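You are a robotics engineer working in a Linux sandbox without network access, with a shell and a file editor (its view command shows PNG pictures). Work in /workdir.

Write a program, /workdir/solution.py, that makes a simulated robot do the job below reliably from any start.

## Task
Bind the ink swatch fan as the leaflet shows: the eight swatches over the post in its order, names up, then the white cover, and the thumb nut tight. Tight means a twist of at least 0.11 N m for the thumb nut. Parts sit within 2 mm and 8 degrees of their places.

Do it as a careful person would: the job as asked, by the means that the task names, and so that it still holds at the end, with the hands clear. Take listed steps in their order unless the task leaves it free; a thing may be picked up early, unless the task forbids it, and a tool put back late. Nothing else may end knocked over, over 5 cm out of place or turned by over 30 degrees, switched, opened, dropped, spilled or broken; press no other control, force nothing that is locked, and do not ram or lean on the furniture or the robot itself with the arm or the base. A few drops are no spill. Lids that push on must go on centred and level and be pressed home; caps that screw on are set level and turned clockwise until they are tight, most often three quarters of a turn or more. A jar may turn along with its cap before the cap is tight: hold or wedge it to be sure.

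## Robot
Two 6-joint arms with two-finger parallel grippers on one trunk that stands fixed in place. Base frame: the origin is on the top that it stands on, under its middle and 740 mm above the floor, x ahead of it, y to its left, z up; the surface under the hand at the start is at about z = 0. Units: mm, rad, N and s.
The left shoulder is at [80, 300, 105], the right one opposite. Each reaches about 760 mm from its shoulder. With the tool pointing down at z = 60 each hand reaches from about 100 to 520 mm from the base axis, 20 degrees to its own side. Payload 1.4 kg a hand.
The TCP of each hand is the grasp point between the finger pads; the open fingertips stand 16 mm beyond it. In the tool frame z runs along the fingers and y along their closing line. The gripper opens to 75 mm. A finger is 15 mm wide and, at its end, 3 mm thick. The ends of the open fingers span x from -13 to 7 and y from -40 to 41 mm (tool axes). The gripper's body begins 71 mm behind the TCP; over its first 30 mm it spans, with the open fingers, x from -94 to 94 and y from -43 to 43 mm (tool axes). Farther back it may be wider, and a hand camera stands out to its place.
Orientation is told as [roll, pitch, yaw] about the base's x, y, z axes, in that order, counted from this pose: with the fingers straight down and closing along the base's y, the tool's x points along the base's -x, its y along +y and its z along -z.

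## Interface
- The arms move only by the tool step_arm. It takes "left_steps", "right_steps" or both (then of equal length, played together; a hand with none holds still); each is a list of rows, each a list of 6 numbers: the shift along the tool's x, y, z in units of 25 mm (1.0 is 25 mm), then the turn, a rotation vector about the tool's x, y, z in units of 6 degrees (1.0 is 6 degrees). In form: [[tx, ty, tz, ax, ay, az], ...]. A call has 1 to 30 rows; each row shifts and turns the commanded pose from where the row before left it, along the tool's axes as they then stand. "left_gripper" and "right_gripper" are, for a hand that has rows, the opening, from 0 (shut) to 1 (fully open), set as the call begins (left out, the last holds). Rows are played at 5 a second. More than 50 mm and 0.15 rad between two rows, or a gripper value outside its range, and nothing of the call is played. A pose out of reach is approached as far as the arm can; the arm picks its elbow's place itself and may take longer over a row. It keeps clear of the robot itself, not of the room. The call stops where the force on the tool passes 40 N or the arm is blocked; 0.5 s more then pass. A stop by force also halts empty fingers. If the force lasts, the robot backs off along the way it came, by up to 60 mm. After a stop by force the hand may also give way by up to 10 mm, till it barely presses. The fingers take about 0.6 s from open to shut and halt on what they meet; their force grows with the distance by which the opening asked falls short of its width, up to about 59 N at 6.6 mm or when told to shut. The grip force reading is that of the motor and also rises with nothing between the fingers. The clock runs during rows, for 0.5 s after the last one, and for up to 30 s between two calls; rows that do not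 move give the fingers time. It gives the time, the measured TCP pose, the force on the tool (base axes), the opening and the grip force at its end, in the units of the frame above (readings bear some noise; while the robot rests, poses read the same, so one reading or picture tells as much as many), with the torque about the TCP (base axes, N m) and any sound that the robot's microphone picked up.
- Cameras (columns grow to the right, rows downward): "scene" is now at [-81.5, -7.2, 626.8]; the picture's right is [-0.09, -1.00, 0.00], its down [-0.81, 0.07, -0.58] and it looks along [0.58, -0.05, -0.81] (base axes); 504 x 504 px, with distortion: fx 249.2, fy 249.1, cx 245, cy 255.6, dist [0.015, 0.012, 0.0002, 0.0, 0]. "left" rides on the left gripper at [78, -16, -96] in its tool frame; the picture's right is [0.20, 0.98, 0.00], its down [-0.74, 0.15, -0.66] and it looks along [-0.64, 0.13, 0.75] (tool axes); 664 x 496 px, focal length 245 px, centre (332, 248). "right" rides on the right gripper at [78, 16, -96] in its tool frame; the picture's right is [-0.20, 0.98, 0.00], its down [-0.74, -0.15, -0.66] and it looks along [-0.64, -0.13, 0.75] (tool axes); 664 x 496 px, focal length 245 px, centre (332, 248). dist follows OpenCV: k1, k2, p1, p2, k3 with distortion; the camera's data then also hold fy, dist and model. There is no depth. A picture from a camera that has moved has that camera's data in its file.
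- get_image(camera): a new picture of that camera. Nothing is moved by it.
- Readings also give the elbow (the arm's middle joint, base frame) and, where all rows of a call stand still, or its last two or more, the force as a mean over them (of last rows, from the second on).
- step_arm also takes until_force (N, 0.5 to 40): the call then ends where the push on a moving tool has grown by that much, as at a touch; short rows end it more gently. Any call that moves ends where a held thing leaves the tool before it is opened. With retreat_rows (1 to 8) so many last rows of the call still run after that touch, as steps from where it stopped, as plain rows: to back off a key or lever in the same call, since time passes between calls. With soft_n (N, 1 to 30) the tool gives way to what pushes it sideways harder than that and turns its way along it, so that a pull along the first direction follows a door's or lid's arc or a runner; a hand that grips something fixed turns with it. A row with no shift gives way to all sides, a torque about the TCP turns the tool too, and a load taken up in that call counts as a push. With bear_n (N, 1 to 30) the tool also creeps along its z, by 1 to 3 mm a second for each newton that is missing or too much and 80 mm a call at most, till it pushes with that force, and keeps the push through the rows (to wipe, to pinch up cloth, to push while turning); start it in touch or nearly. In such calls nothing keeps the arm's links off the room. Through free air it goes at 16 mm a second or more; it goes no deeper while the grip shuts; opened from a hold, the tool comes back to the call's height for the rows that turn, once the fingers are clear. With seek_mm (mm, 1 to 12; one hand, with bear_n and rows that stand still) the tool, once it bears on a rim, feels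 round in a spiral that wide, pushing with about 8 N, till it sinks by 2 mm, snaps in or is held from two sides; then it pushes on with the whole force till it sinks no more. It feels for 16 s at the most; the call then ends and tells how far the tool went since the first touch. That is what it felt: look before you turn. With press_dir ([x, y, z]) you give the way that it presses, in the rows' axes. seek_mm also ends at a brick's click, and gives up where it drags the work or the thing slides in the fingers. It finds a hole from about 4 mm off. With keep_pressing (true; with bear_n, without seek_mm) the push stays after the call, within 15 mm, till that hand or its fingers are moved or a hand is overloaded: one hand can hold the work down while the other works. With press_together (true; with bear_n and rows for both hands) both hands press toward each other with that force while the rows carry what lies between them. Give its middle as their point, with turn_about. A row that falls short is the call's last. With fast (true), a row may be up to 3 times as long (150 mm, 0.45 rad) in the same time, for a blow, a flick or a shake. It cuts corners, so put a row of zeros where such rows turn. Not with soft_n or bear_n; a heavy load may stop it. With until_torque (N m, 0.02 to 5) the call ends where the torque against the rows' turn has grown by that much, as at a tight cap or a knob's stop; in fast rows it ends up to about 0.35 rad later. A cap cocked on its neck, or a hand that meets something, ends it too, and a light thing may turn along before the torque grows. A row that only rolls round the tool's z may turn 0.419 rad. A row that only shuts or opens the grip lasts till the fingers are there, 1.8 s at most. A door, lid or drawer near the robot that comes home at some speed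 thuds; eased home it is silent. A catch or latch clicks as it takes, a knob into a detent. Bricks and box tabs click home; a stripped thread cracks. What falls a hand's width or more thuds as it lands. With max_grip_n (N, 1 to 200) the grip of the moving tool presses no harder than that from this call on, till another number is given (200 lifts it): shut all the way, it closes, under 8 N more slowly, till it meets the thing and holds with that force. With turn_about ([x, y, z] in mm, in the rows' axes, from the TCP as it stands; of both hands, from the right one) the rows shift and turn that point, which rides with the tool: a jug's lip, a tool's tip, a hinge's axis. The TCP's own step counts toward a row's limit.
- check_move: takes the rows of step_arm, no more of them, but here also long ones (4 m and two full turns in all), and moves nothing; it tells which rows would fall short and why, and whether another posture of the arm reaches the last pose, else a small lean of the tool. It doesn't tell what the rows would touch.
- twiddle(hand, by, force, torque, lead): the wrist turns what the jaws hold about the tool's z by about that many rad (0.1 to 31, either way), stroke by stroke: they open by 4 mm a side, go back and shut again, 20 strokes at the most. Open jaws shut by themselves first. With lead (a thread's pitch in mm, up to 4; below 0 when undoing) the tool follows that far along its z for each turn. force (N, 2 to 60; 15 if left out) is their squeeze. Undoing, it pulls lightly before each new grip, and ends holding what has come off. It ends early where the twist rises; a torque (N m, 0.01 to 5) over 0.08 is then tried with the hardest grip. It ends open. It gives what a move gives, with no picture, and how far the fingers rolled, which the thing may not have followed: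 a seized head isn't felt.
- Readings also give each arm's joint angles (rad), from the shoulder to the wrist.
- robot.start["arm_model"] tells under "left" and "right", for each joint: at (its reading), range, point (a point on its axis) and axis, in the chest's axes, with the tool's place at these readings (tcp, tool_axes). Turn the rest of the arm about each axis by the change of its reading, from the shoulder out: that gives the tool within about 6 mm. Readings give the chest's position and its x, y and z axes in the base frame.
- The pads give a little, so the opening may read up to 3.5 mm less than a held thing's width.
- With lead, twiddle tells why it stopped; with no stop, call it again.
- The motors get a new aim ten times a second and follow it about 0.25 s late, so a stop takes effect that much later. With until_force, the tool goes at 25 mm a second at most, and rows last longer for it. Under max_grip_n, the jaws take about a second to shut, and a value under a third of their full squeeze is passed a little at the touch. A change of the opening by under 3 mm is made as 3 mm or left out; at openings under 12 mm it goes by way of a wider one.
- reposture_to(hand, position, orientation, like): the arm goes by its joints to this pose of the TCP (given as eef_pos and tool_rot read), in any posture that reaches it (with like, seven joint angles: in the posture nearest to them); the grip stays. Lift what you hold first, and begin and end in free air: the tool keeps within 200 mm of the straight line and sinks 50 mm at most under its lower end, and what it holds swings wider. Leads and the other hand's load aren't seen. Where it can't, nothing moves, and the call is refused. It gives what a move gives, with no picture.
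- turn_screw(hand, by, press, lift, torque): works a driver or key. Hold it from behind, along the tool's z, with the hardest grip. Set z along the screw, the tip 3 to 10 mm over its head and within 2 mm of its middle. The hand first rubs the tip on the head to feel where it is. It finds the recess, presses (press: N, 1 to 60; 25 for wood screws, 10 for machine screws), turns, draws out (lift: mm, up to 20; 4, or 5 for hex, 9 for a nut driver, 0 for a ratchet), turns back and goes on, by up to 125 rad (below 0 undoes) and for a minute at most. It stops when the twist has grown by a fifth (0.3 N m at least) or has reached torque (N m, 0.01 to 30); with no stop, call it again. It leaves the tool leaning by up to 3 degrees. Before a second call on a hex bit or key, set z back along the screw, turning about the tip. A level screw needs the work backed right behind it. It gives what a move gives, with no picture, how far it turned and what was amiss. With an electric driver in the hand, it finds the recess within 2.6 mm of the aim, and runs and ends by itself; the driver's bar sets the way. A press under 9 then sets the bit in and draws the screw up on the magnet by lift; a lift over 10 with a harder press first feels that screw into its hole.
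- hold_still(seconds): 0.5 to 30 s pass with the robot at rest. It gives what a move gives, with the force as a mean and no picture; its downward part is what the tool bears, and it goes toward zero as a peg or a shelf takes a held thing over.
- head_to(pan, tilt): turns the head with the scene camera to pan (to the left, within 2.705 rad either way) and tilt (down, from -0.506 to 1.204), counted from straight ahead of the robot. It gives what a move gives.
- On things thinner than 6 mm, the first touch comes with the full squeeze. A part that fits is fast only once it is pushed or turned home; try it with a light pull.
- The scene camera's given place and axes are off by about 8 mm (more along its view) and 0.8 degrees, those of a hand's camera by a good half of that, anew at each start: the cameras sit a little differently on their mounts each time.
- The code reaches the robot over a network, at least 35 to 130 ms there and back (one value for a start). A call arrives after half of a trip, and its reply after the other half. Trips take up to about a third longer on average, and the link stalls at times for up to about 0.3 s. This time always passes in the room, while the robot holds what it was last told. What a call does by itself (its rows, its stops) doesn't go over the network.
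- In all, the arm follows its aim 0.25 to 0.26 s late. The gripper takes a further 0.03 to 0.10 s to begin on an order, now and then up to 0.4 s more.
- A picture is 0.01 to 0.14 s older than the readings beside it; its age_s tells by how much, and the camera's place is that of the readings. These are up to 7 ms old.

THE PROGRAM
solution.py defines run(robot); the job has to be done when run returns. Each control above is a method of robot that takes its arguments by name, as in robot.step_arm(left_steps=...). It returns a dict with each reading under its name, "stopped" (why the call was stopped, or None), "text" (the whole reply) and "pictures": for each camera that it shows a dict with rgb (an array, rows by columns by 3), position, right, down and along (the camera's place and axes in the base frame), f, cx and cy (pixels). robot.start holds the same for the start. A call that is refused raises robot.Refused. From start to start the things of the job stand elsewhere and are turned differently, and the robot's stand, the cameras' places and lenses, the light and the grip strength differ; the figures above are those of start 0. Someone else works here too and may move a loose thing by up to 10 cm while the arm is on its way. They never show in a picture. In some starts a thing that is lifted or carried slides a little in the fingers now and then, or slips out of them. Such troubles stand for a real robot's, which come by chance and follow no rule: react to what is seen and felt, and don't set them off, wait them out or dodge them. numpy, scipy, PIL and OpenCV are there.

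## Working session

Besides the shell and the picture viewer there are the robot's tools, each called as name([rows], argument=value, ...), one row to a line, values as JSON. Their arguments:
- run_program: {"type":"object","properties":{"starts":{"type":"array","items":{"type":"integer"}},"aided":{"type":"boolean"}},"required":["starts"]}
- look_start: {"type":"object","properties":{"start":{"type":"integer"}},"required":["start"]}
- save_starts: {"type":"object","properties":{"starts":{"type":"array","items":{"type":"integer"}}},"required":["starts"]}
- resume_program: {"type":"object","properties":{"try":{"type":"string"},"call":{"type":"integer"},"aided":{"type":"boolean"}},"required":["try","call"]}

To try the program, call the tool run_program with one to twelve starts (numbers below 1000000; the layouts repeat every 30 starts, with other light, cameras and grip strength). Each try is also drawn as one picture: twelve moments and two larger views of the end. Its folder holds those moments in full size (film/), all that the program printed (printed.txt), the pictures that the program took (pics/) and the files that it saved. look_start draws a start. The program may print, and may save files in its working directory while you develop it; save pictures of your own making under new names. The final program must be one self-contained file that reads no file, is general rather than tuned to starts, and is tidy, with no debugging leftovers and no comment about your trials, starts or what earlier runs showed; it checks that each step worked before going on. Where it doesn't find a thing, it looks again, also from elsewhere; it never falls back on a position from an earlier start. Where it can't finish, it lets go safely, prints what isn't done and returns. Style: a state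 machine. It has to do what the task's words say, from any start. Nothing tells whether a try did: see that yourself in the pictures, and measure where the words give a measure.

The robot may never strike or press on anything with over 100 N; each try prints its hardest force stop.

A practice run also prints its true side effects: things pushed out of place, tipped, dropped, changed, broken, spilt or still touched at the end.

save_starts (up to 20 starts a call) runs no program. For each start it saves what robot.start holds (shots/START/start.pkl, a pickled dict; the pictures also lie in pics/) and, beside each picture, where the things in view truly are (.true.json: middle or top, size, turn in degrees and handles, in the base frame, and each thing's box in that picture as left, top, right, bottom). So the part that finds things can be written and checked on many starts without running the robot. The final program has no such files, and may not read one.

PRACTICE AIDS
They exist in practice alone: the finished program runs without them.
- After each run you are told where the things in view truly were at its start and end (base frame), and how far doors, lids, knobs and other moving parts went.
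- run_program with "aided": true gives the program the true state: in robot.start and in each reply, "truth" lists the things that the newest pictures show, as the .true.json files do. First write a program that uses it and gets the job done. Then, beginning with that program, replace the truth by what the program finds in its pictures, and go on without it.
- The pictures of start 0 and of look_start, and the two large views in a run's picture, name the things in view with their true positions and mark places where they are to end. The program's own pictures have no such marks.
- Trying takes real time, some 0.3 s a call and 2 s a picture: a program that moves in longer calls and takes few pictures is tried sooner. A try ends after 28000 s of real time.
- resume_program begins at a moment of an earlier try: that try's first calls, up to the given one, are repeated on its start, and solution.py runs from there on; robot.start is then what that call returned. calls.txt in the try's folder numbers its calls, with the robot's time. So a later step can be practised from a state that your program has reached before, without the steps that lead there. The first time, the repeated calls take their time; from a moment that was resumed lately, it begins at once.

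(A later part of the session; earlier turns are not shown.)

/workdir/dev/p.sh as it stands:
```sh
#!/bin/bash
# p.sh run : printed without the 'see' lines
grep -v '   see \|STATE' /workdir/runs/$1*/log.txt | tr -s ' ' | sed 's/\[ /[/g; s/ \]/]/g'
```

```bash
cd /workdir && cat src/d_table.py
```

```text
# ---------------------------------------------------------------- what is on the table

PARTS = ORDER + ("nut",)
SURPRISE = floating(6, 1.5)                 # how far off a pose may be if its picture doesn't fit
ON_POST = spread(0.25, 0.25, 1, 0.2, 0.2, 0.1)
CLOSE_RANGE = 280.0
IN_HAND = spread(1.5, 0.3, 1.2, 0.5, 2, 0.5)    # a part between the pads, in the tool's axes
SLIPPED = spread(8, 0.5, 10, 1, 12, 1)


def pinched(held):
    """A held part's pose in the tool frame, centred between the pads and a plate squared to them."""
    frame = held.frame
    if held.name != "nut":
        side = frame[:3, 1] * np.sign(frame[1, 1])
        frame = nudge(frame, np.r_[0, 0, 0, np.cross(side, (0, 1, 0))])
    return shifted(frame, (0, -frame[1, 3], 0))


def settle(part):
    """Level a part that lies level on the table, the board or its rest; tells whether it does."""
    floors = np.array([0, BOARD_TOP, REST_TOP]) + part.shape.size[2]
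    floor = floors[np.abs(floors - part.position[2]).argmin()]
    lean, gap = (10, 4) if part.name == "nut" else (2.5, 1.5)
    level = tilt_of(part.frame) < np.radians(lean) and abs(floor - part.position[2]) < gap
    if level:
        part.frame = flat_pose(*part.position[:2], floor, yaw_of(part.frame))
    return level


def looks_right(view, part, match, occluders=()):
    return match.agreement >= 0.6 and colour_share(view, part, occluders) > 0.5


def refit(view, part, guesses, occluders):
    """Fit a part from several guesses at its pose and doubt: the best copy of it, with its match."""
    fits = []
    for frame, doubt in guesses:
        trial = part.at(frame, doubt)
        match_colours(view, [trial], doubt, False, occluders)
        fits.append((trial, fit_outlines(view, FIXED, [trial], 5, occluders)[1][part.name]))
        if fits[-1][1].agreement > 0.8:
            break
    return max(fits, key=lambda fit: fit[1].agreement)


class Sighting:
    """A fit of a hand camera's pose, and of the landmarks in its view, to a picture."""

    def __init__(self, view, tool, doubt, surprise, table, occluders):
        view.carrier, self.surprise = tool, surprise
        self.things = [thing.at(thing.frame) for thing in table.landmarks()
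                       if view.sees(carry(thing.frame, thing.shape.points)).sum() > 10]
        landmarks = [thing for thing in self.things if thing.doubt is not ROUGHLY and not thing.leans]
        if surprise.any():
            match_colours(view, [thing for thing in landmarks if thing.doubt is not FIXED],
                          doubt + surprise, True, occluders)
        self.remaining, self.matches = fit_outlines(view, doubt + surprise, landmarks, 8, occluders, tool)
        self.carrier = view.carrier
        self.total = hits, count = np.sum([(0, 0)] + [(match.hits, match.count) for match in self.matches.values()], 0)
        self.share = hits / max(count, 80) - 0.03 * surprise.any()


class Table:
    """The board with its jig, the parts that lie loose and those that are bound."""

    def __init__(self, jig):
        self.place_jig(jig)
        self.loose, self.bound = {}, []
        self.nut = None         # once it is on the post
        self.scores = {}        # of the finds that await a closer look
        self.rejected = []      # finds that a closer look didn't bear out

    def place_jig(self, jig):
        self.jig = flat_pose(*jig[:2, 3], BACK_TOP, yaw_of(jig))
        self.board = Thing("board", shifted(self.jig, (BOARD_TOP - BACK_TOP) * UP), lying(0.3, 0.05))
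        self.fixtures = [Thing(name, shifted(self.jig, (REST_TOP - BACK_TOP) * UP), FIXED)
                         for name in ("blocks", "bars")]
        self.back = Thing("back", self.jig, lying(0.2, 0.1))
        self.post = carry(self.jig, (HOLE_AT, 0, POST_TOP - BACK_TOP))

    @property
    def top(self):
        """The uppermost plate in the jig."""
        return self.bound[-1] if self.bound else self.back

    def solids(self):
        return [self.back, *self.bound, *self.loose.values()] + [self.nut] * bool(self.nut)

    def landmarks(self):
        return [self.board, *self.fixtures, self.top, *self.loose.values()] + [self.nut] * bool(self.nut)

    def behind_board(self, points):
        """How far points lie beyond the board's far edge, where the leaflet stands."""
        return (points - self.jig[:3, 3]) @ self.jig[:3, 1] * np.sign(self.jig[0, 1]) - BOARD_WIDTH / 2

    def heights(self, points, without=None):
        """The height of whatever stands at each point, with some room around it."""
        local = carry(inverse(self.jig), points)[..., :2]
        along, across = np.abs(local).T
        layers = [BOARD_TOP * ((along < BOARD_LENGTH / 2 + 2) & (across < BOARD_WIDTH / 2 + 2)),
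                  REST_TOP * (np.abs(local[:, None] - BARS) < BAR_SIZE / 2 + 2).all(2).any(1),
                  REST_TOP * ((np.abs(along - 55) < 12) & (across < 26)),
                  self.top.position[2] * ((along < 62) & (across < 21)),
                  POST_TOP * (np.hypot(local[:, 0] - HOLE_AT, across) < 7),
                  PIN_TOP * (np.hypot(local[:, 0] - PIN_AT[0], across - PIN_AT[1]) < 7),
                  np.clip((self.behind_board(points) - LEAFLET_GAP) / np.tan(LEAFLET_LEAN), 0, LEAFLET_HEIGHT)]
        layers += [thing.position[2] * thing.covers(points, 3)
                   for thing in self.loose.values() if thing.name != without]
        return np.max(layers, 0)

    def search(self, view, name, middle, reach, height):
        """The best place in a picture for a level part near a point: (score from 0 to 1, pose)."""
        points = grid(*(np.arange(at - span, at + span, CELL) for at, span in zip(middle, reach)), height)
        others = [thing for thing in self.solids() if thing.name != name]
        return search_plane(view, name, points, others + [thing for thing in self.rejected if thing.name == name])

    def find_missing(self, view):
        """Search a picture for the parts that aren't bound and whose places aren't known."""
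        for name in sorted(PARTS[len(self.bound):], key=lambda name: name in PALE):
            if name in self.loose and self.loose[name].doubt is not ROUGHLY:
                continue
            height = (BOARD_TOP if name == "nut" else REST_TOP) + SHAPES[name].size[2]
            score, frame = self.search(view, name, self.jig[:2, 3] - (48, 0), (222, 430), height)
            log("find", name, round(score, 2), frame[:2, 3])
            if score > self.scores.get(name, 0.3):
                self.scores[name] = score
                self.loose[name] = Thing(name, frame, ROUGHLY)

    def guesses(self, view, part):
        """Poses, with their doubts, at which a part may lie if it isn't quite where it was thought."""
        for floor in (BOARD_TOP, REST_TOP, 0):
            yield flat_pose(*part.position[:2], floor + part.shape.size[2], yaw_of(part.frame)), lying(8, 6)
        yield part.frame, spread(8, 8, 8, 8, 8, 6)
        if part.name == PARTS[len(self.bound)] != "nut":
            for height in (BOARD_TOP + 6, REST_TOP + 6, POST_TOP - 10):
                score, frame = self.search(view, part.name, part.position, (90, 90), height)
                if score > 0.2:
                    frame = frame if frame[:2, 0] @ part.frame[:2, 0] > 0 else frame @ HALF_TURN
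                    yield frame, in_axes(frame, spread(6, 5, 6, 18, 10, 6))

    def doubt(self, name):
        if name in self.loose:
            self.loose[name].doubt = ROUGHLY

    def reject(self, name):
        self.scores.pop(name, None)
        if name in self.loose:
            self.rejected.append(self.loose.pop(name))

    def swap_pale(self):
        """The grey swatch and the cover have been taken for each other."""
        places = [self.loose.pop(name, None) for name in PALE]
        for name, place in zip(PALE[::-1], places):
            if place and name in PARTS[len(self.bound):]:
                self.loose[name] = Thing(name, place.frame, ROUGHLY)
                self.scores[name] = 1.0

    def scene_view(self, picture):
        """A later scene picture, lined up on the board."""
        view = View(picture)
        view.balance(self.board, self.solids())
        fit_outlines(view, floating(8, 0.8), [self.board.at(self.board.frame)], 8, self.solids())
        return view

    def accept(self, view, seat):
        """Count a part as bound if a picture shows it at its place."""
        is_nut = seat.name == "nut"
        seen = seat.at(shifted(seat.frame, 5 * is_nut * UP), ON_POST if is_nut else lying(1, 1))
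        _, matches = fit_outlines(view, FIXED, [seen], 5)
        shift, turned = np.split(twist_between(seat.frame, seen.frame), 2)
        log("accept", matches[seat.name].hits, matches[seat.name].count, colour_share(view, seen), is_nut or shows_print(view, seen), shift, np.degrees(turned))
        match = matches[seat.name]
        if not (match.hits > 0.5 * max(match.count, 50) and colour_share(view, seen) > 0.5
                and np.linalg.norm(shift[:2]) < 2.5 and abs(turned[2]) < np.radians(4)
                and (is_nut or shows_print(view, seen) == (seat.name != "cover"))):
            return False
        if is_nut:
            self.nut = seen
        else:
            seat.frame = flat_pose(*seen.position[:2], seat.position[2], yaw_of(seen.frame))
            self.bound.append(seat)
        return True

    def observe(self, arm):
        """Take a hand picture and fit to it the load, the arm's error and the things in view."""
        view = arm.view()
        doubt = arm.error.advance(arm.joints)
        view.carrier = arm.tool
        view.balance(self.board, self.solids() + arm.loads)
        if arm.held:
            self.fit_load(arm, view)
        occluders = self.solids() + arm.loads
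        fits = []
        for surprise in (0 * SURPRISE, SURPRISE):
            fits.append(Sighting(view, arm.tool, doubt, surprise, self, occluders))
            if fits[-1].share > 0.9:
                break
        best = max(fits, key=lambda fit: fit.share)
        view.carrier = best.carrier
        view.debug = dict(total=best.total, matches=best.matches, innovation=twist_between(arm.tool, view.carrier), tries=len(fits), things=best.things, joints=arm.joints, twist=twist_between(arm.read_pose, view.carrier), remaining=best.remaining, doubt=doubt, holes={})
        if best.share < 0.5:
            return view
        view.seen.add("table")
        arm.error.learn(twist_between(arm.read_pose, view.carrier), doubt, best.surprise, best.remaining)
        for thing in best.things:
            match = best.matches.get(thing.name, Match(thing.shape))
            if self.nut and thing.name == "nut" and looks_right(view, thing, match):
                self.nut.frame = flat_pose(*self.post[:2], thing.position[2], 0)
                view.seen.add("nut")
            elif thing.name in self.loose and np.linalg.norm(thing.position - view.eye) < CLOSE_RANGE:
                self.update(view, thing, match, occluders)
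        if "mixed up" in view.seen:
            self.swap_pale()
        return view

    def update(self, view, part, match, occluders):
        """Take in what a picture shows at a loose part's place."""
        stored = self.loose[part.name]
        if not looks_right(view, part, match, occluders):
            in_view = find_edges(view, stored, 1, occluders)[0]
            if len(in_view) < 0.5 * stored.shape.rim.sum() or stored.shape.ends[in_view].sum() < 10:
                return
            part, match = refit(view, stored, self.guesses(view, stored), occluders)
            log("refit", part.name, match.hits, match.count, round(match.agreement, 2), looks_right(view, part, match, occluders), tw(twist_between(stored.frame, part.frame)))
        self.scores.pop(part.name, None)
        found = looks_right(view, part, match, occluders)
        part.doubt = CLOSELY if settle(part) else ABOUT
        if part.name != "nut":
            if found:
                self.read_face(view, part, occluders)
        elif not (found and part.doubt is CLOSELY):
            part = self.leaning_nut(view, stored) if len(self.bound) == len(ORDER) else None
            found = part is not None
        if found:
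            self.loose[part.name] = part
            view.seen.add(part.name)
        else:
            self.doubt(stored.name)

    def leaning_nut(self, view, nut):
        """A stand-in for a nut that shows its colour but doesn't lie level; None if it isn't there."""
        middle = brass_patch(view, nut.position - NUT_HEAD / 2 * UP)
        if middle is None:
            return None
        ring = np.pad(round_edge(0, NUT_RADIUS + 3, 1, 36)[0], ((0, 0), (0, 1)))
        for _ in range(2):
            heights = self.heights(middle + ring, "nut")
            if not nut.leans:
                sight = middle - view.eye
                middle = view.eye + sight * (heights.min() + NUT_RADIUS - view.eye[2]) / sight[2]
        slope = (heights - heights.mean()) @ ring
        return nut.at(flat_pose(*middle + NUT_HEAD / 2 * UP, np.arctan2(slope[1], slope[0])), LEANING)

    @staticmethod
    def read_face(view, plate, occluders):
        """Make sure that a swatch shows its name and the cover none, and weigh up the hole's end."""
        printed = shows_print(view, plate, occluders)
        view.debug["holes"][plate.name] = (printed, round(float(hole_evidence(view, plate, occluders)), 2))
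        if plate.hole_known or printed == (plate.name != "cover"):
            clue = plate.hole_clue + hole_evidence(view, plate, occluders)
            plate.hole_clue = min(abs(clue), 1.0)
            if clue < 0:
                plate.frame = plate.frame @ HALF_TURN
        elif plate.name in PALE and printed == (plate.name == "cover"):
            view.seen.add("mixed up")

    @staticmethod
    def fit_load(arm, view):
        """Fit the held part, which may have slid or tipped between the pads."""
        close, tool = view.with_fingers(), view.carrier
        if arm.held.leans:
            if brass_patch(close, carry(tool @ arm.held.frame, -NUT_HEAD / 2 * UP)) is not None:
                view.seen.add("load")
            return
        expected = tool @ pinched(arm.held)

        def fit(frame, reach):
            load = arm.held.at(frame, in_axes(tool, IN_HAND))
            return load, fit_outlines(close, FIXED, [load], reach)[1][load.name]

        for slipped in (False, True):
            guess = arm.held.at(expected)
            if slipped:
                match_colours(close, [guess], in_axes(tool, SLIPPED), False)
            load, match = fit(guess.frame, 5)
            if not match.shows_bore:
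                # A plate's end has an upper and a lower edge; the hole tells which one was matched.
                for other in [fit(load.frame @ pose((along, 0, 0)), 2) for along in (-2.5, 2.5)]:
                    if other[1].shows_bore and other[1].hits > match.hits - 4:
                        load, match = other
            view.load_match = match.hits, match.count, bool(match.shows_bore), round(float(colour_share(close, load)), 2)
            if looks_right(close, load, match):
                arm.held.frame = inverse(close.carrier) @ load.frame
                view.seen.add("load")
                return


def survey(picture):
    """Map the table from a scene picture; None if the jig isn't in it."""
    view = View(picture)
    ahead = grid(np.arange(260.0, 380.0, 8), np.arange(-100.0, 100.0, 8), BOARD_TOP).reshape(-1, 3)
    view.board_colour = lit_colour(view.sample(view.project(ahead)))
    score, frame = search_plane(view, "back", grid(np.arange(140, 500, CELL), np.arange(-260, 260, CELL), BACK_TOP))
    if score < 0.3:
        return None
    back = Thing("back", frame, lying(3, 3))
    fit_outlines(view, FIXED, [back], 2)
    table = Table(back.frame)
    view.balance(table.board, [back])
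    table.find_missing(view)
    for part in table.loose.values():
        part.doubt = lying(3, 3)
        fit_outlines(view, FIXED, [part], 3, table.solids())
    board = table.board.at(table.board.frame, lying(4, 2))
    parts = [thing.at(thing.frame, lying(5, 3)) for thing in table.loose.values()]
    things = [board, back, *parts]
    _, matches = fit_outlines(view, spread(0.02, 0.02, 12, 0.6, 0.6, 0.01), things, 5, things)
    table.place_jig(board.frame)
    for part in parts:
        part.doubt = ABOUT if part.name != "nut" and matches[part.name].agreement > 0.7 else ROUGHLY
        table.loose[part.name] = part
    return table
```

```bash
cd /workdir && cat src/e_plan.py
```

```text
# ---------------------------------------------------------------- planning

TRAVEL_HEIGHT = 63.0        # of the fingertips and the load, over the post
THREADING_HOLD = 40.0       # where along a plate it is held for threading: beside its hole
PLAY, TIGHT_PLAY = 14.0, 7.0    # by how much the fingers open beyond a part
SHOVING_OPENING, SHOVE = 14.0, 35.0
PITCHES = np.radians([0, -8, -15, -22, -29])
CARRYING_PITCHES = np.radians([0, -15, -29, 15, 29])
ALL_ROUND = np.radians(np.arange(0, 360, 15))
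FINGER_ENDS = np.array([(x, y, 16.0) for x in (-4.2, 7) for y in (-20, 20)])


def clear_opening(name, play=PLAY):
    return grip_width(name) + play


@functools.lru_cache(maxsize=None)
def gripper_points(width, opening):
    """Points on the gripper's underside, from shut on a width to an opening."""
    fingers = [(x, side * y, z) for z in np.arange(16, -63, -6.0) for side in (1, -1)
               for x in np.linspace(-4.2 - 0.9 * (16 - z), 7 + 0.1 * (16 - z), 2 + int((16 - z) / 8))
               for y in (width / 2 + 1, opening / 2 + 3 + 0.25 * (16 - z))]
    body = grid(np.linspace(-98, 98, 17), np.linspace(-66, 66, 12), -60).reshape(-1, 3)
    return np.vstack([fingers, body])


def raised(tool, held=None):
    """The pose lifted to the height at which the hand travels."""
    points = carry(tool, FINGER_ENDS if held is None else np.vstack([FINGER_ENDS, held.corners()]))
    return shifted(tool, max(TRAVEL_HEIGHT - points[:, 2].min(), 0) * UP)


def setting_down(held, place):
    """The tool's pose that holds a part just over its place on the board."""
    tool = place @ inverse(held.frame)
    return shifted(tool, max(BOARD_TOP + 1 - carry(tool, FINGER_ENDS)[:, 2].min(), 0) * UP)


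class Grasp:
    """A way for an arm to hold a part; yaw, pitch and the place along it are in the part's frame."""

    def __init__(self, arm, yaw, pitch, along, play=PLAY):
        self.arm, self.pitch, self.along, self.play = arm, pitch, along, play
        self.key = (arm.side, yaw, pitch, along, play)
        self.spin = turn(yaw * UP) @ turn((0, pitch, 0)) @ TOOL_DOWN

    def tool(self, part):
        """The tool's pose on a part, with the fingers' ends a little past its middle."""
        middle = NUT_HEAD / 2 if part.name == "nut" else thickness(part.name) / 2
        return part.frame @ pose((self.along, 0, -middle) - self.spin @ (TIP - 3.2 * UP), self.spin)


class Planner:
    """Chooses how to take a part and, if need be, where to lay it out for a better hold."""

    def __init__(self, table, arms):
        self.table, self.arms = table, arms
        self.setbacks = collections.Counter()       # by part and grasp

    def reach_down(self, grasp, part):
        """The tool's pose for a grasp, as deep as what lies under the part lets the fingers go.

        Also gives the room that is left under the fingers' ends; below 0 if they stand short.
        """
        tool = grasp.tool(part)
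        ends = carry(tool, FINGER_ENDS * (1, grip_width(part.name) / PLATE_WIDTH, 1))
        room = (ends[:, 2] - self.table.heights(ends, part.name)).min()
        return shifted(tool, max(-room, 0) * UP), room

    def clear(self, tool, name, opening=None):
        """Whether the hand touches nothing at a pose, but for the named part."""
        opening = opening or clear_opening(name)
        points = carry(tool, gripper_points(min(grip_width(name), opening), opening))
        return (points[:, 2] > self.table.heights(points, name) - 1.5).all()

    def lookout(self, point, variant):
        """An arm and a pose from which its camera sees a point; each variant gives another view."""
        options = []
        for arm in self.arms:
            for back, pitch in itertools.product((0, 50, 100), PITCHES):
                over = arm.pointing(np.r_[point[:2], (105, 80, 130)[variant]], pitch, (0, 0.9, -0.9)[variant])
                tool = shifted(over, back * arm.pointing(point)[:3, 0])
                score = min(arm.solve(tool)[1], 0.2) + 0.2 * pitch - 0.001 * back
                options.append((score + 1e-5 * arm.outside * point[1] - (not self.clear(tool, "red")), arm, tool))
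        return max(options, key=lambda option: option[0])[1:]

    def roll_range(self, arm):
        """The least and the greatest roll that an upright hand can take at the nut."""
        def furthest(rolls):
            free = [arm.solve(arm.pointing(self.table.post + 15 * UP, 0, roll))[1] > 0.08 for roll in rolls]
            return rolls[max(np.argmin(free + [False]) - 1, 0)]

        return [furthest(side * np.arange(0.6, 1.85, 0.1)) for side in (-1, 1)]

    def freedom(self, grasp, part):
        """The arm's margin to its limits at and over a grasp; below 0 if the hand would collide."""
        margin = grasp.arm.solve(grasp.tool(part))[1]
        if margin < 0:
            return margin
        tool = self.reach_down(grasp, part)[0]
        hold = -carry(inverse(part.frame) @ tool, FINGER_ENDS)[:, 2].min()
        if hold < 0.5 * part.shape.side or not self.clear(tool, part.name, clear_opening(part.name, grasp.play)):
            return -1.0
        return min(margin, grasp.arm.solve(raised(tool))[1])

    def seat(self, name):
        """A part at its place in the jig."""
        base = self.table.jig @ pose((HOLE_AT * (name == "nut"), 0, 0))
        top = self.table.top.position[2] + SHAPES[name].size[2]
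        return Thing(name, flat_pose(*base[:2, 3], top, yaw_of(base)), lying(0.6, 0.6), 1.0)

    def threading_grasps(self, name):
        """Holds that keep the hole in the camera's view, with their margins at the post."""
        seat = self.seat(name)
        if name == "nut":
            margins = {arm: min(arm.solve(arm.pointing(seat.position + lift * UP, 0, roll))[1]
                                for roll in (-0.8, 0, 0.8) for lift in (0, 35)) for arm in self.arms}
            return [(margins[arm], Grasp(arm, yaw, 0, 0)) for arm in self.arms for yaw in ALL_ROUND]
        grasps = [Grasp(arm, np.pi, pitch, THREADING_HOLD) for arm in self.arms for pitch in PITCHES]
        rated = [(min(grasp.arm.solve(tool)[1] for tool in (grasp.tool(seat), raised(grasp.tool(seat)))),
                  grasp) for grasp in grasps]
        return [(margin, grasp) for margin, grasp in rated if margin > 0]

    def best(self, rated_grasps, part, least):
        """The grasp that suits a part best, of those with a margin of at least `least`."""
        best_score, best_grasp = -np.inf, None
        for margin, grasp in rated_grasps:
            if margin >= least:
                margin = min(margin, self.freedom(grasp, part))
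            score = (min(margin, 0.25) - 0.25 * abs(grasp.pitch) - 0.001 * abs(grasp.along)
                     + 0.02 * grasp.play - 0.03 * self.setbacks[part.name, grasp.key])
            if margin >= least and score > best_score:
                best_score, best_grasp = score, grasp
        return best_grasp

    def free_places(self, name):
        """Poses at which a part can lie on the bare board, those nearest the jig first."""
        jig, (length, width, height) = self.table.jig, SHAPES[name].size
        outline = grid(np.linspace(-length / 2 - 3, length / 2 + 3, 11),
                       np.linspace(-width / 2 - 6, width / 2 + 6, 5), 0).reshape(-1, 3)
        inner = (np.abs(outline[:, :2]) < (0.45 * length, 0.45 * width)).all(1)
        centres = carry(jig, grid(np.arange(-140, 141, 20.0), np.arange(-110, 111, 10.0), 0)).reshape(-1, 3)
        places = []
        for yaw in yaw_of(jig) + ALL_ROUND:
            points = centres[:, None] + outline @ turn(yaw * UP).T
            heights = self.table.heights(points.reshape(-1, 3), name).reshape(len(centres), -1)
            free = (heights <= BOARD_TOP).all(1) & (heights[:, inner] == BOARD_TOP).all(1)
            places += [flat_pose(*centre[:2], BOARD_TOP + height, yaw) for centre in centres[free]]
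        return sorted(places, key=lambda place: np.linalg.norm(place[:2, 3] - jig[:2, 3] + (80, 0)))

    def place_for(self, arm):
        """A free place where an arm can lay down its load as it holds it, or None."""
        for place in self.free_places(arm.held.name):
            tool = setting_down(arm.held, place)
            if arm.solve(tool)[1] > 0.1 and self.clear(tool, arm.held.name):
                return place
        return None

    def plan(self, part):
        """A grasp and where to lay the part out, or None for straight to the post; else None."""
        threading = self.threading_grasps(part.name)
        yaws = ALL_ROUND if part.name == "nut" and not part.leans else (0, np.pi)
        holds = [0] if part.name == "nut" else (0, -20, 20, -35, 35, -49, 49)
        carrying = [Grasp(*choice) for choice in itertools.product(
            self.arms, yaws, CARRYING_PITCHES, holds, (PLAY, TIGHT_PLAY))]
        carrying = [(self.freedom(grasp, part), grasp) for grasp in carrying]
        for least in (0.15, 0.08, 0.03):
            grasp = not part.leans and self.best(threading, part, least)
            if grasp:
                return grasp, None
            if any(max([0] + [margin for margin, _ in rated]) < least for rated in (threading, carrying)):
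                continue
            for place in self.free_places(part.name):
                laid = part.at(place)
                grasp = self.best(threading, laid, least) and self.best(carrying, laid, least)
                if grasp:
                    return grasp, place
        return None

    def shove(self, part):
        """A way to push a part out of a place where it can't be taken: (arm, from, to), or None."""
        length, width, height = part.shape.size
        outline = carry(part.frame, part.shape.points[part.shape.rim] * (0.9, 0.8, 1) - height * UP)
        before = np.maximum(self.table.heights(outline, part.name) - outline[:, 2], 0)
        options = []
        for index, heading in enumerate(ALL_ROUND[::3]):
            way = turn((yaw_of(part.frame) + heading) * UP)[:, 0]
            swept = [self.table.heights(outline + step * way, part.name) - outline[:, 2] - before
                     for step in np.linspace(0, SHOVE, 8)]
            if np.max(swept) > 1:
                continue
            back = np.array([np.cos(heading), np.sin(heading), 0])
            rear = carry(part.frame, -back / np.abs(back[:2] / (length / 2, width / 2)).max() - height * UP)
            inwards = -np.linalg.norm((part.position + SHOVE * way - self.table.jig[:3, 3])[:2] + (80, 0)) / 500
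            for arm, side, pitch in itertools.product(self.arms, (0, np.pi), PITCHES[::2]):
                spin = turn((yaw_of(part.frame) + heading + side) * UP) @ turn((0, pitch, 0)) @ TOOL_DOWN
                start, end = (pose(rear + step * way - spin @ TIP, spin) for step in (-14, SHOVE - 6))
                start, end = (shifted(tool, (rear[2] - carry(tool, FINGER_ENDS)[:, 2].min()) * UP)
                              for tool in (start, end))
                margin = min(arm.solve(tool)[1] for tool in (raised(start), start, end))
                way_clear = (self.clear(shifted(start, share * (end - start)[:3, 3]), part.name, SHOVING_OPENING)
                             for share in np.linspace(0, 1, 8))
                if margin > 0.05 and all(way_clear):
                    score = min(margin, 0.2) + 0.2 * pitch + inwards - 0.1 * self.setbacks[part.name, index]
                    options.append((score, index, arm, start, end))
        if not options:
            return None
        _, index, *choice = max(options, key=lambda option: option[0])
        self.setbacks[part.name, index] += 1
        return choice
```

```bash
cd /workdir && cat src/f_job.py; cat dev/shim.py; cat dev/load.py
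```

```text
# ---------------------------------------------------------------- the job

GRIP_FORCE = 25.0
TURNING_FORCE = 35.0    # the pads slip on the nut at well over the twist asked for
SNUG, TIGHT = 0.09, 0.16    # N m beyond the wrist's friction; the task asks for 0.11
THREAD_PITCH = 1.0
PRESS_DEPTH = 3.0       # how far a command goes into a surface to keep a light push on it
MAX_ATTEMPTS, MAX_TOUCHES, MAX_STROKES = 12, 14, 30
HEAD_POSES = ((0.0, 0.95), (0.45, 0.95), (-0.45, 0.95), (0.0, 0.7))
LOOKOUTS = ((-30, -190), (40, -150), (30, 220), (-40, 160))     # from the jig
FAR_LOOKOUTS = ((-110, 0), (40, 0), (-90, -300), (70, -300), (70, 320), (-90, 320))


class Job:
    """A state machine: each state is a method that returns the next one, or None at the end."""

    def __init__(self, robot):
        self.robot = robot
        self.arms = [Arm(robot, "left"), Arm(robot, "right")]
        self.arm = self.arms[0]     # the one at work
        self.table = self.planner = self.grasp = self.place = None
        self.attempts = dict.fromkeys(PARTS, 0)
        self.strokes = []           # the wrist's twist as read along each stroke on the nut
        self.tight = False

    @property
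    def name(self):
        """The part that is next."""
        return PARTS[len(self.table.bound)]

    @property
    def part(self):
        return self.table.loose.get(self.name)

    def attempt(self):
        """Count another attempt at the next part; False when there have been too many."""
        self.attempts[self.name] += 1
        return self.attempts[self.name] <= MAX_ATTEMPTS

    def step(self, state):
        try:
            return state()
        except (Interrupted, self.robot.Refused) as reason:
            print(f"{state.__name__}: {reason}")
            if state == self.give_up:
                return self.report
            return self.recover if self.table and self.attempt() else self.give_up

    # ------------------------------------------------------------ moves and looks

    def travel(self, arm, tool, **options):
        """Go up, across and down to a pose, with the other arm out of the way."""
        for other in self.arms:
            if other is not arm and np.linalg.norm(other.tool[:2, 3] - tool[:2, 3]) < 330:
                self.park(other)
        self.arm = arm
        arm.arrive(raised(arm.tool, arm.held), raised(tool, arm.held), tool, **options)

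    def park(self, arm):
        """Raise a hand and draw it back, at most a little beyond its end of the board."""
        beyond = self.table.jig[1, 3] * arm.outside + BOARD_LENGTH / 2 + 130 if self.table else 0
        home = pose((240, np.clip(beyond, 330, 440) * arm.outside, 200), TOOL_DOWN)
        if np.linalg.norm(arm.tool[:3, 3] - home[:3, 3]) > 30:
            arm.move(shifted(raised(arm.tool), 15 * UP), home, step=35)

    def look_at(self, point, variant=0):
        """Look at a point on the table with a hand camera; other variants look from elsewhere."""
        arm, tool = self.planner.lookout(point, variant)
        self.travel(arm, tool, opening=FULL_OPENING)
        return self.table.observe(arm)

    def look_from_above(self):
        for arm in self.arms:
            self.park(arm)
        return self.robot.get_image(camera="scene")["pictures"]["scene"]

    def check_load(self):
        """Look at the held part; interrupts the state if it is gone or can't be made out."""
        if not (self.arm.holds() and any("load" in self.table.observe(self.arm).seen for _ in range(2))):
            raise Interrupted(f"the {self.name} part isn't as it was in the fingers")

    def release(self):
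        self.arm.grip(clear_opening(self.name))
        self.arm.held = None
        self.arm.move(raised(self.arm.tool))

    def on_post(self, bottom, aim=(0, 0, 0)):
        """The tool's pose that holds the load level around the post, its underside at a height."""
        held, seat = self.arm.held, self.planner.seat(self.name).frame
        seat = shifted(seat, aim + (bottom + held.shape.size[2] - seat[2, 3]) * UP)
        if self.name == "nut":
            seat = flat_pose(*seat[:3, 3], yaw_of(self.arm.pointing(seat[:3, 3]) @ held.frame))
        return seat @ inverse(held.frame)

    def miss(self):
        """Where the load's hole opens, counted from the top of the post."""
        load = self.arm.loads[0]
        mouth = carry(load.frame, (HOLE_AT * (load.name != "nut"), 0, -load.shape.size[2]))
        return mouth - self.table.post

    # ------------------------------------------------------------ finding things

    def survey(self):
        """Map the table with the scene camera."""
        for pan, tilt in HEAD_POSES:
            self.robot.head_to(pan=pan, tilt=tilt)
            self.table = survey(self.look_from_above())
            if self.table:
                self.planner = Planner(self.table, self.arms)
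                return self.calibrate
        return self.give_up

    def calibrate(self):
        """Look over the board with both hands, which shows how far their readings are off."""
        for offset in LOOKOUTS:
            self.table.find_missing(self.look_at(self.table.jig[:3, 3] + (*offset, 0)))
        return self.locate

    def locate(self):
        """Make sure that a hand camera has seen the next part and which end has the hole."""
        for variant in range(3):
            if self.part is None or self.part.known:
                break
            self.look_at(self.part.position, variant)
        if self.part and self.part.known:
            return self.plan
        self.table.reject(self.name)
        return self.search

    def search(self):
        """Look for a part that isn't where it was: from above, then with the hands."""
        if not self.attempt():
            return self.give_up
        self.table.find_missing(self.table.scene_view(self.look_from_above()))
        for offset in LOOKOUTS + FAR_LOOKOUTS:
            if self.part:
                return self.locate
            self.table.find_missing(self.look_at(self.table.jig[:3, 3] + (*offset, 0)))
        self.table.rejected.clear()
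        return self.locate

    # ------------------------------------------------------------ carrying

    def plan(self):
        """Choose a grasp, and a place to lay the part out if it can't go straight to the post."""
        if not self.attempt():
            return self.give_up
        plan = self.planner.plan(self.part)
        if plan is None:
            return self.shove
        self.grasp, self.place = plan
        log("plan", self.name, self.grasp.arm.side, round(np.degrees(self.grasp.pitch)), self.grasp.along, self.grasp.play, None if self.place is None else (self.place[:3, 3], round(np.degrees(yaw_of(self.place)))))
        return self.pick

    def pick(self):
        """Bring the fingers beside the part, shut them and lift it."""
        arm, planned = self.grasp.arm, self.part
        normal = planned.frame[:3, 2]
        self.planner.setbacks[self.name, self.grasp.key] += 1
        self.travel(arm, shifted(self.planner.reach_down(self.grasp, planned)[0], 22 * normal),
                    opening=clear_opening(self.name, self.grasp.play))
        for approach in range(5):
            seen = self.name in self.table.observe(arm).seen
            if not seen:
                self.table.doubt(self.name)
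            if not (seen and self.part.resembles(planned)):
                arm.move(raised(arm.tool))
                return self.locate
            tool, room = self.planner.reach_down(self.grasp, self.part)
            miss = twist_between(arm.tool, shifted(tool, 5 * normal))
            if np.linalg.norm(miss[:3]) < 2.2 and np.linalg.norm(miss[3:]) < 0.015:
                break
            arm.arrive(shifted(tool, 5 * normal))
        else:
            raise Interrupted(f"the hand doesn't get to the {self.name} part")
        arm.sink(shifted(tool, -PRESS_DEPTH * (room < 0.5) * UP))
        arm.grip(0, rows=5, max_grip_n=GRIP_FORCE)
        log("grip", approach, arm.opening, arm.reading("grasp_force"), tw(twist_between(tool, arm.tool)))
        part = self.table.loose.pop(self.name)
        arm.held = part.at(inverse(arm.tool) @ part.frame)
        if arm.holds():
            arm.move(shifted(arm.tool, 25 * UP), step=10)
        self.check_load()
        self.planner.setbacks[self.name, self.grasp.key] -= 1
        log("in hand", arm.held.frame[:3, 3])
        return self.thread if self.place is None else self.lay_out

    def shove(self):
        """Push a part that can't be taken where it lies towards the open board."""
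        way = self.planner.shove(self.part)
        log("shove", way and (way[0].side, way[1][:3, 3], way[2][:3, 3]))
        if way:
            arm, start, end = way
            self.travel(arm, shifted(start, 20 * UP), opening=SHOVING_OPENING)
            self.table.observe(arm)
            arm.arrive(shifted(start, 8 * UP))
            arm.sink(shifted(start, -PRESS_DEPTH * UP))
            arm.move(shifted(end, -PRESS_DEPTH * UP), step=3)
            arm.move(raised(arm.tool))
        if self.part:
            self.part.frame = shifted(self.part.frame, (way[2] - way[1])[:3, 3] * 0.7 if way else 0)
        self.table.doubt(self.name)
        return self.locate

    def lay_out(self):
        """Lay the part down on the board, to take it again by a better hold."""
        arm = self.arm
        self.travel(arm, shifted(setting_down(arm.held, self.place), 12 * UP))
        self.check_load()
        arm.sink(setting_down(arm.held, self.place))
        self.table.loose[self.name] = arm.held.at(self.place, ROUGHLY)
        self.release()
        self.table.observe(arm)
        log("laid", self.part and self.part.known, self.part and tw(twist_between(self.place, self.part.frame)))
        return self.locate

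    def recover(self):
        """After a stop or a slip: go on with what the hand still holds, or else look for it."""
        arm = self.arm
        if self.table.nut:
            arm.grip(clear_opening("nut"))
            arm.held = None
            arm.move(raised(arm.tool))
            return self.regrip
        if arm.held:
            arm.grip(0, rows=4)
        if arm.holds():
            arm.move(raised(arm.tool, arm.held), step=10)
            if "load" in self.table.observe(arm).seen and self.place is None:
                return self.thread
            self.place = self.planner.place_for(arm)
            return self.give_up if self.place is None else self.lay_out
        near_post = arm.held and np.linalg.norm(self.miss()[:2]) < 30
        self.release()
        return self.confirm if near_post else self.locate

    # ------------------------------------------------------------ binding

    def thread(self):
        """Let the hole down on the post in light touches till it slips over."""
        arm, is_nut = self.arm, self.name == "nut"
        self.travel(arm, self.on_post(POST_TOP + 9))
        self.check_load()
        bias = np.zeros(3)
        for touch in range(MAX_TOUCHES):
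            sweep = 0.25 * np.sqrt(max(touch - 3, 0)) * np.array([np.cos(2.4 * touch), np.sin(2.4 * touch), 0])
            aim = bias + sweep
            if arm.solve(self.on_post(POST_TOP))[1] < 0:
                break
            for _ in range(3):
                arm.arrive(self.on_post(POST_TOP + 4, aim))
                if np.linalg.norm((self.miss() - aim)[:2]) < 1.0:
                    break
            arm.sink(self.on_post(POST_TOP - 7, aim), step=1)
            if -4 < self.miss()[2] < -1.5 and not is_nut:
                arm.sink(self.on_post(POST_TOP - 10, aim), step=1)
            self.check_load()
            miss, lean = self.miss(), tilt_of(arm.loads[0].frame)
            log("touch", miss, "aim", aim, round(np.degrees(lean), 1), arm.reading("ft_force"), arm.held.frame[:3, 3])
            if miss[2] < (-2 if is_nut else -3.5):
                if np.linalg.norm(miss[:2]) < 3 and (is_nut or lean < np.radians(3)):
                    return self.start_nut if is_nut else self.lower
            elif abs(miss[2]) < 2:
                # The part rests on the post, so its seen height tells how deep the camera misjudges it.
                ray = self.table.post - arm.camera[:3, 3]
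                bias += 0.6 * (np.clip(ray * miss[2] / ray[2], -2, 2) - bias)
        self.place = self.planner.place_for(arm)
        return self.give_up if self.place is None else self.lay_out

    def lower(self):
        """Guide the plate down between the pins and let it go just over the stack."""
        arm, stack = self.arm, self.table.top.position[2]
        low = self.on_post(stack)
        arm.sink(shifted(low, (stack + 1 - carry(low, FINGER_ENDS)[:, 2].min()) * UP), step=3)
        self.check_load()
        log("lowered", self.miss()[:2], tw(twist_between(self.planner.seat(self.name).frame, arm.loads[0].frame)), arm.reading("ft_force"))
        if tilt_of(arm.loads[0].frame) > np.radians(5):
            raise Interrupted(f"the {self.name} part is caught on a pin")
        self.release()
        return self.confirm

    def confirm(self):
        """See that the part lies at its place on the post."""
        seat = self.planner.seat(self.name)
        for variant in range(3):
            view = self.look_at(seat.position, variant) if variant else self.table.observe(self.arm)
            if self.table.accept(view, seat):
                log("bound", tw(twist_between(self.table.jig, seat.frame)))
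                return self.regrip if self.table.nut else self.locate
        return self.search

    def start_nut(self):
        """The nut has caught on the thread; from here on it is turned and never lifted."""
        nut = self.arm.loads[0]
        self.table.nut = nut.at(flat_pose(*self.table.post[:2], nut.position[2], 0), ON_POST)
        self.arm.held = None
        self.arm.grip(0, rows=1, max_grip_n=TURNING_FORCE)
        return self.turn_nut

    def turn_nut(self):
        """One clockwise stroke under a light push, cut short when the twist shows the nut tight.

        It also ends when the pads begin to roll off a nut that has stopped turning.
        """
        arm, post = self.arm, self.table.post
        start = arm.tool
        room = wrap(yaw_of(start) - yaw_of(arm.pointing(post))) - self.planner.roll_range(arm)[0]
        angles = np.linspace(0, room, 2 + int(room / 0.125))
        idle = np.median(sum(self.strokes[:4], []) or [0.1])
        self.strokes.append([])
        for section in np.array_split(angles, 1 + len(angles) // 7):
            arm.follow([pose(post - (PRESS_DEPTH + THREAD_PITCH * angle / (2 * np.pi)) * UP,
                             turn(-angle * UP)) @ shifted(start, -post) for angle in section])
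            self.strokes[-1].append(arm.reading("torque")[2])
            twists = np.array(sum(self.strokes[-3:], [])) - idle
            self.tight = (twists > TIGHT).sum() >= 2
            if self.tight or twists.max() > SNUG and np.linalg.norm((arm.tool - start)[:2, 3]) > 2:
                break
        log("stroke", round(room, 2), self.strokes[-1], arm.opening, arm.tool[:3, 3] - post, "idle", round(idle, 3))
        self.table.nut.frame = shifted(self.table.nut.frame, -THREAD_PITCH * section[-1] / (2 * np.pi) * UP)
        arm.grip(clear_opening("nut") + 8, rows=2)
        return self.regrip

    def regrip(self):
        """Turn the open hand back and look at the nut: it is done, or is taken for another stroke."""
        arm, nut = self.arm, self.table.nut
        last_roll = self.planner.roll_range(arm)[1]

        def around(roll, lift=0.0):
            return arm.pointing(nut.position + (TIP[2] - 6 + lift) * UP, 0, roll)

        if np.linalg.norm(arm.tool[:3, 3] - around(0)[:3, 3]) > 12:
            self.travel(arm, around(0, 20), opening=clear_opening("nut") + 8)
        roll = wrap(yaw_of(arm.tool) - yaw_of(around(0)))
        arm.follow([around(r, 3) for r in np.linspace(roll, last_roll, 3 + int((last_roll - roll) / 0.13))])
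        arm.arrive(around(last_roll))
        seen = "nut" in self.table.observe(arm).seen
        gap = nut.position[2] - NUT_HEIGHT - self.table.top.position[2]
        log("nut", seen, round(gap, 1), arm.tool[:3, 3] - around(last_roll)[:3, 3])
        if seen and self.tight and gap < 2:
            return self.finish
        self.tight = False
        if len(self.strokes) >= MAX_STROKES:
            return self.give_up
        arm.grip(0, rows=4, max_grip_n=TURNING_FORCE)
        if abs(arm.opening - grip_width("nut")) > 3:
            raise Interrupted("the nut isn't between the fingers")
        return self.turn_nut

    # ------------------------------------------------------------ ending

    def finish(self):
        for arm in self.arms:
            self.park(arm)
        return self.report

    def give_up(self):
        """Set down what is held, on the board or else on what lies under it, and take the hands away."""
        arm = self.arm
        if arm.holds():
            self.place = self.planner.place_for(arm)
            if self.place is None:
                corners = arm.loads[0].corners()
                drop = (corners[:, 2] - self.table.heights(corners)).min()
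                arm.move(shifted(arm.tool, (3 - drop) * UP), step=5)
            else:
                self.travel(arm, setting_down(arm.held, self.place))
        arm.grip(FULL_OPENING)
        arm.held = None
        return self.finish

    def report(self):
        left = PARTS[len(self.table.bound):] if self.table else PARTS
        if self.tight:
            print("The fan is bound and its nut is tight.")
        elif self.table and self.table.nut:
            print("Not done: the nut is on the post, but not known to be tight.")
        else:
            print("Not done: these parts are not on the post:", ", ".join(left))


def run(robot):
    job = Job(robot)
    state = job.survey
    while state:
        state = job.step(state)


# ---- development only
import pickle, time, os, traceback
np.set_printoptions(suppress=True, linewidth=220, precision=2)
def tw(t): return np.r_[t[:3], np.degrees(t[3:])].round(1)
class Rec:
    def __init__(s, robot): s.r=robot; s.start=robot.start; s.Refused=robot.Refused; s.calls=[]; s.n=0; s.t=0
    def __getattr__(s, name):
        def f(**kw):
            r=getattr(s.r,name)(**kw); s.n+=1; s.t=r.get('time_s',s.t)
            s.calls.append((name,kw,{**r,'pictures':{c:{k:v for k,v in p.items() if k!='rgb'} for c,p in r.get('pictures',{}).items()}}))
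            if r.get('stopped'): log('STOPPED',name,r['stopped'])
            if name not in('step_arm','get_image') or any(k in kw for k in('bear_n','until_force','until_torque')): log('TEXT',name,[l for l in r['text'].split('\n') if not l.startswith(('left_','right_','chest','head','time'))])
            for k in r:
                if 'sound' in k and r[k]: log('SOUND',r[k])
            return r
        return f
REC=None; FIX=[]
_print=print
def print(*a): _print(*a); log('PRINT',*a)
LOG=[]
def log(*a): LOG.append(' '.join(str(x) for x in (f'[{REC.n} {REC.t:.0f}s]',*a))); open('log.txt','a').write(LOG[-1]+'\n')
_observe=Table.observe
def observe(self,arm,*a,**k):
    v=_observe(self,arm,*a,**k); d=v.debug
    FIX.append((arm.side,d['joints'],d['twist'],d['remaining'],d['total'],REC.n))
    log('   see',arm.side[0],tw(d['innovation']),f"n{d['tries']}",d['total'],' '.join(f'{n[:3]}{m.hits}/{m.count}' for n,m in d['matches'].items()),getattr(v,'load_match',''),d['holes'] or '')
    im=v.rgb*(0.6+0.4*v.clear[...,None]); im=cv2.resize(im[:340],None,fx=2,fy=2,interpolation=cv2.INTER_CUBIC).clip(0,255).astype(np.uint8).copy()
    for t in d['things']+([arm.held.at(v.carrier@arm.held.frame)] if arm.held else []):
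        for p in v.project(carry(t.frame,t.shape.points)):
            if np.abs(p).max()<2000: cv2.circle(im,tuple(((p+.5)*2-.5).round().astype(int)),1,(0,255,255),-1)
    os.makedirs('o',exist_ok=True); cv2.imwrite(f'o/{REC.n:03d}.jpg',im[...,::-1],[cv2.IMWRITE_JPEG_QUALITY,88])
    return v
Table.observe=observe
class _P(pickle.Pickler):
    def persistent_id(s,o):
        if o is REC: return 'REC'
        if isinstance(o,(type,np.ndarray)):
            for k,v in globals().items():
                if v is o and (isinstance(o,np.ndarray) or o.__module__==Job.__module__): return k
        for k,v in SHAPES.items():
            if v is o: return 'S:'+k
class _U(pickle.Unpickler):
    def persistent_load(s,k): return SHAPES[k[2:]] if k.startswith('S:') else globals()[k]
def save_job(job,state):
    os.makedirs('s',exist_ok=True)
    for a in job.arms: a.reply={k:v for k,v in a.reply.items() if k!='pictures'}
    with open(f's/{REC.n:03d}_{state}.pkl','wb') as f: _P(f).dump(job)
def load_job(path):
    import glob
    path=glob.glob('/workdir/runs/'+path)[0]; REC.n=int(os.path.basename(path)[:3])
    return _U(open(path,'rb')).load()
def drive(job,state,stop=None):
    while state:
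        if stop and stop(job,state): return state
        save_job(job,state.__name__); log('STATE',state.__name__,job.name if job.table else '')
        state=job.step(state)
    save_job(job,"end")
def _run(robot):
    job=Job(robot); drive(job,job.survey)
def run(robot):
    global REC
    REC=Rec(robot); t0=time.time()
    try: (experiment if 'experiment' in globals() else _run)(REC)
    except Exception as e: log(traceback.format_exc()); _print('CRASH',repr(e))
    _print('real',round(time.time()-t0),'cpu',round(time.process_time()))
    pickle.dump((robot.start,REC.calls,FIX),open('log.pkl','wb'))
import pickle,json,sys,time,glob
exec(''.join(open(f).read() for f in sorted(glob.glob('/workdir/src/*.py'))))
def log(*a): pass
np.set_printoptions(suppress=True,linewidth=220,precision=2)
def short(n): return n.replace(' swatch','').replace('fan front ','').replace('thumb ','').replace('fan back cover','back')
def truth(s): return {short(t['name']):t for t in json.load(open(f'/workdir/shots/{s}/pics/000_scene.true.json'))['things']}
def start(s): return pickle.load(open(f'/workdir/shots/{s}/start.pkl','rb'))
def tw(t): return np.r_[t[:3],np.degrees(t[3:])]
def overlay(view,things,sc=2,rows=340):
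    im=view.rgb*(0.6+0.4*view.clear[...,None]); im=cv2.resize(im[:rows],None,fx=sc,fy=sc,interpolation=cv2.INTER_CUBIC).clip(0,255).astype(np.uint8).copy()
    for t in things:
        for p in view.project(carry(t.frame,t.shape.points)):
            if np.abs(p).max()<2000: cv2.circle(im,tuple(((p+.5)*sc-.5).round().astype(int)),1,(0,255,255),-1)
    return im[...,::-1]
def line(v):
    d=v.debug; return f"innov {tw(d['innovation']).round(1)} n{d['tries']} {d['total']} "+' '.join(f'{n[:3]}{m.hits}/{m.count}' for n,m in d['matches'].items())+' '+' '.join(f"H{n[:3]}{np.array(h,float).round(2)}" for n,h in d['holes'].items())
import os
class _U(pickle.Unpickler):
    def persistent_load(s,k): return None if k=='REC' else SHAPES[k[2:]] if k.startswith('S:') else globals()[k]
def rundir(r): return sorted(glob.glob(f'/workdir/runs/{r}*'))[0]
def states(r,pat='*'): return sorted(glob.glob(rundir(r)+f'/s/*_{pat}.pkl'))
def load_state(p): return _U(open(p,'rb')).load()
_cache={}
def run_pictures(r):
    if r not in _cache:
        s,calls,fix=pickle.load(open(rundir(r)+'/log.pkl','rb'))
        calls=[('pad',{},{})]*int(open(rundir(r)+'/log.txt').readline()[1:].split()[0])+calls
        files=[f for f in sorted(glob.glob(rundir(r)+'/pics/*.png'),key=lambda f:int(os.path.basename(f).split('_')[0])) if not os.path.basename(f).startswith('000')]
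        idx=[i+1 for i,c in enumerate(calls) if c[0]=='get_image']
        files=files[len(files)-len(idx):]
        _cache[r]=calls,dict(zip(idx,files))
    return _cache[r]
class Replay:
    def __init__(s,r,n): s.r,s.n=r,n
    def get_image(s,camera):
        calls,files=run_pictures(s.r); p=dict(calls[s.n-1][2]['pictures'][camera]); p['rgb']=cv2.imread(files[s.n])[...,::-1].copy()
        return {'pictures':{camera:p}}
```

```bash
cd /workdir && cat dev/ed.py dev/build.sh dev/t_smoke.py; ls runs | tail -15; ls runs/019_start9/s | tail -12; ls runs/019_start0/s | tail -5; dev/p.sh 019_start9 | tail -25
```

```text
def sub(p,a,b):
    s=open(p).read(); assert s.count(a)==1,(p,a,s.count(a)); open(p,'w').write(s.replace(a,b))
def span(p,a,b,new):
    s=open(p).read(); i=s.index(a); j=s.index(b,i) if b else len(s); open(p,'w').write(s[:i]+new+s[j:])
A,B,C,D,E,F=['/workdir/src/'+n+'.py' for n in 'a_geometry b_vision c_arm d_table e_plan f_job'.split()]
#!/bin/bash
cd /workdir; cat src/*.py dev/shim.py "$@" > solution.py; python3 -m py_compile solution.py && wc -l solution.py
# runs the built solution.py against a recorded run till it diverges
import os,sys,tempfile
exec(open('/workdir/dev/t_replay.py').read().split("if __name__")[0])
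r=sys.argv[1]
os.chdir(tempfile.mkdtemp())
ns={'__name__':'solution'}
import types
m=types.ModuleType('solution'); sys.modules['solution']=m
exec(open('/workdir/solution.py').read(),m.__dict__)
t=Tape(r,0); t.__dict__['start']=pickle.load(open(rundir(r)+'/log.pkl','rb'))[0]
m.run(t)
print(open('log.txt').read()[-1500:] if os.path.exists('log.txt') else '')
018_start19
018_start7
018_start9
019_start0
019_start10
019_start11
019_start12
019_start13
019_start14
019_start15
019_start16
019_start17
019_start19
019_start7
019_start9
197_plan.pkl
199_locate.pkl
199_plan.pkl
201_locate.pkl
201_plan.pkl
203_locate.pkl
203_plan.pkl
205_give_up.pkl
205_plan.pkl
206_finish.pkl
207_end.pkl
207_report.pkl
283_thread.pkl
338_give_up.pkl
340_finish.pkl
341_end.pkl
341_report.pkl
[145 260s] plan blue right 0 0 (array([237.17, -46.78, 12.]), 45)
[152 276s] grip 1 37.3 20.7 [-0.5 -0.2 -0.6 -0.1 0.1 -0.1]
[154 277s] in hand [-0.55 -0.09 10.59]
[160 285s] refit blue [104 110 24 24] True [0.5 -0.7 0. 0. -0. 0.1]
[160 285s] laid True [0.5 -0.7 0. 0. 0. 0.1]
[160 285s] plan blue left 0 40.0 None
[172 309s] grip 3 37.4 21.7 [-0.8 1.1 1.4 0.3 -0.1 0.2]
[174 311s] in hand [-40.44 0.46 22.94]
[175 315s] STOPPED step_arm stopped in row 10 (left hand): the held thing left the tool; the commanded pose is now the measured one
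[175 315s] PRINT thread: stopped in row 10 (left hand): the held thing left the tool; the commanded pose is now the measured one
[179 319s] accept {'blue': array([94, 110, 22, 24])} 0.0 True [-0.3 0.09 -0.01] [0. 0. 0.02]
[182 329s] refit nut [52 62 26 26] True [14.9 -9.4 -0. -0. 0. 5.]
[182 329s] accept {'blue': array([94, 110, 19, 24])} 0.010416666666666666 True [-0.47 -1.37 -0.] [0. 0. -0.09]
[184 335s] accept {'blue': array([88, 110, 18, 24])} 0.0 True [-0.7 -0.79 -0.01] [0. 0. -0.12]
[186 340s] find blue 0.57 [273.17 -16.28]
[188 347s] refit blue [96 96 24 24] True [7.5 0.4 -9.2 0. 0. -0.9]
[191 357s] refit blue [103 110 24 24] True [-0.2 0.1 0. 0. -0. -0.1]
[193 360s] refit blue [105 110 24 24] True [0. 0. 0. 0. -0. 0.]
[195 363s] refit blue [105 110 24 24] True [-0. 0. 0. 0. -0. 0.]
[197 366s] refit blue [105 110 24 24] True [0. -0.1 0. 0. -0. 0.]
[199 369s] refit blue [104 110 24 24] True [0. 0. 0. 0. -0. -0.]
[201 372s] refit blue [105 110 24 24] True [-0. -0. 0. 0. -0. 0.]
[203 374s] refit blue [104 110 24 24] True [0. 0. 0. 0. -0. 0.]
[205 377s] refit blue [104 110 24 24] True [-0. 0. 0. 0. -0. -0.]
[207 383s] PRINT Not done: these parts are not on the post: blue, purple, brown, grey, cover, nut
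```

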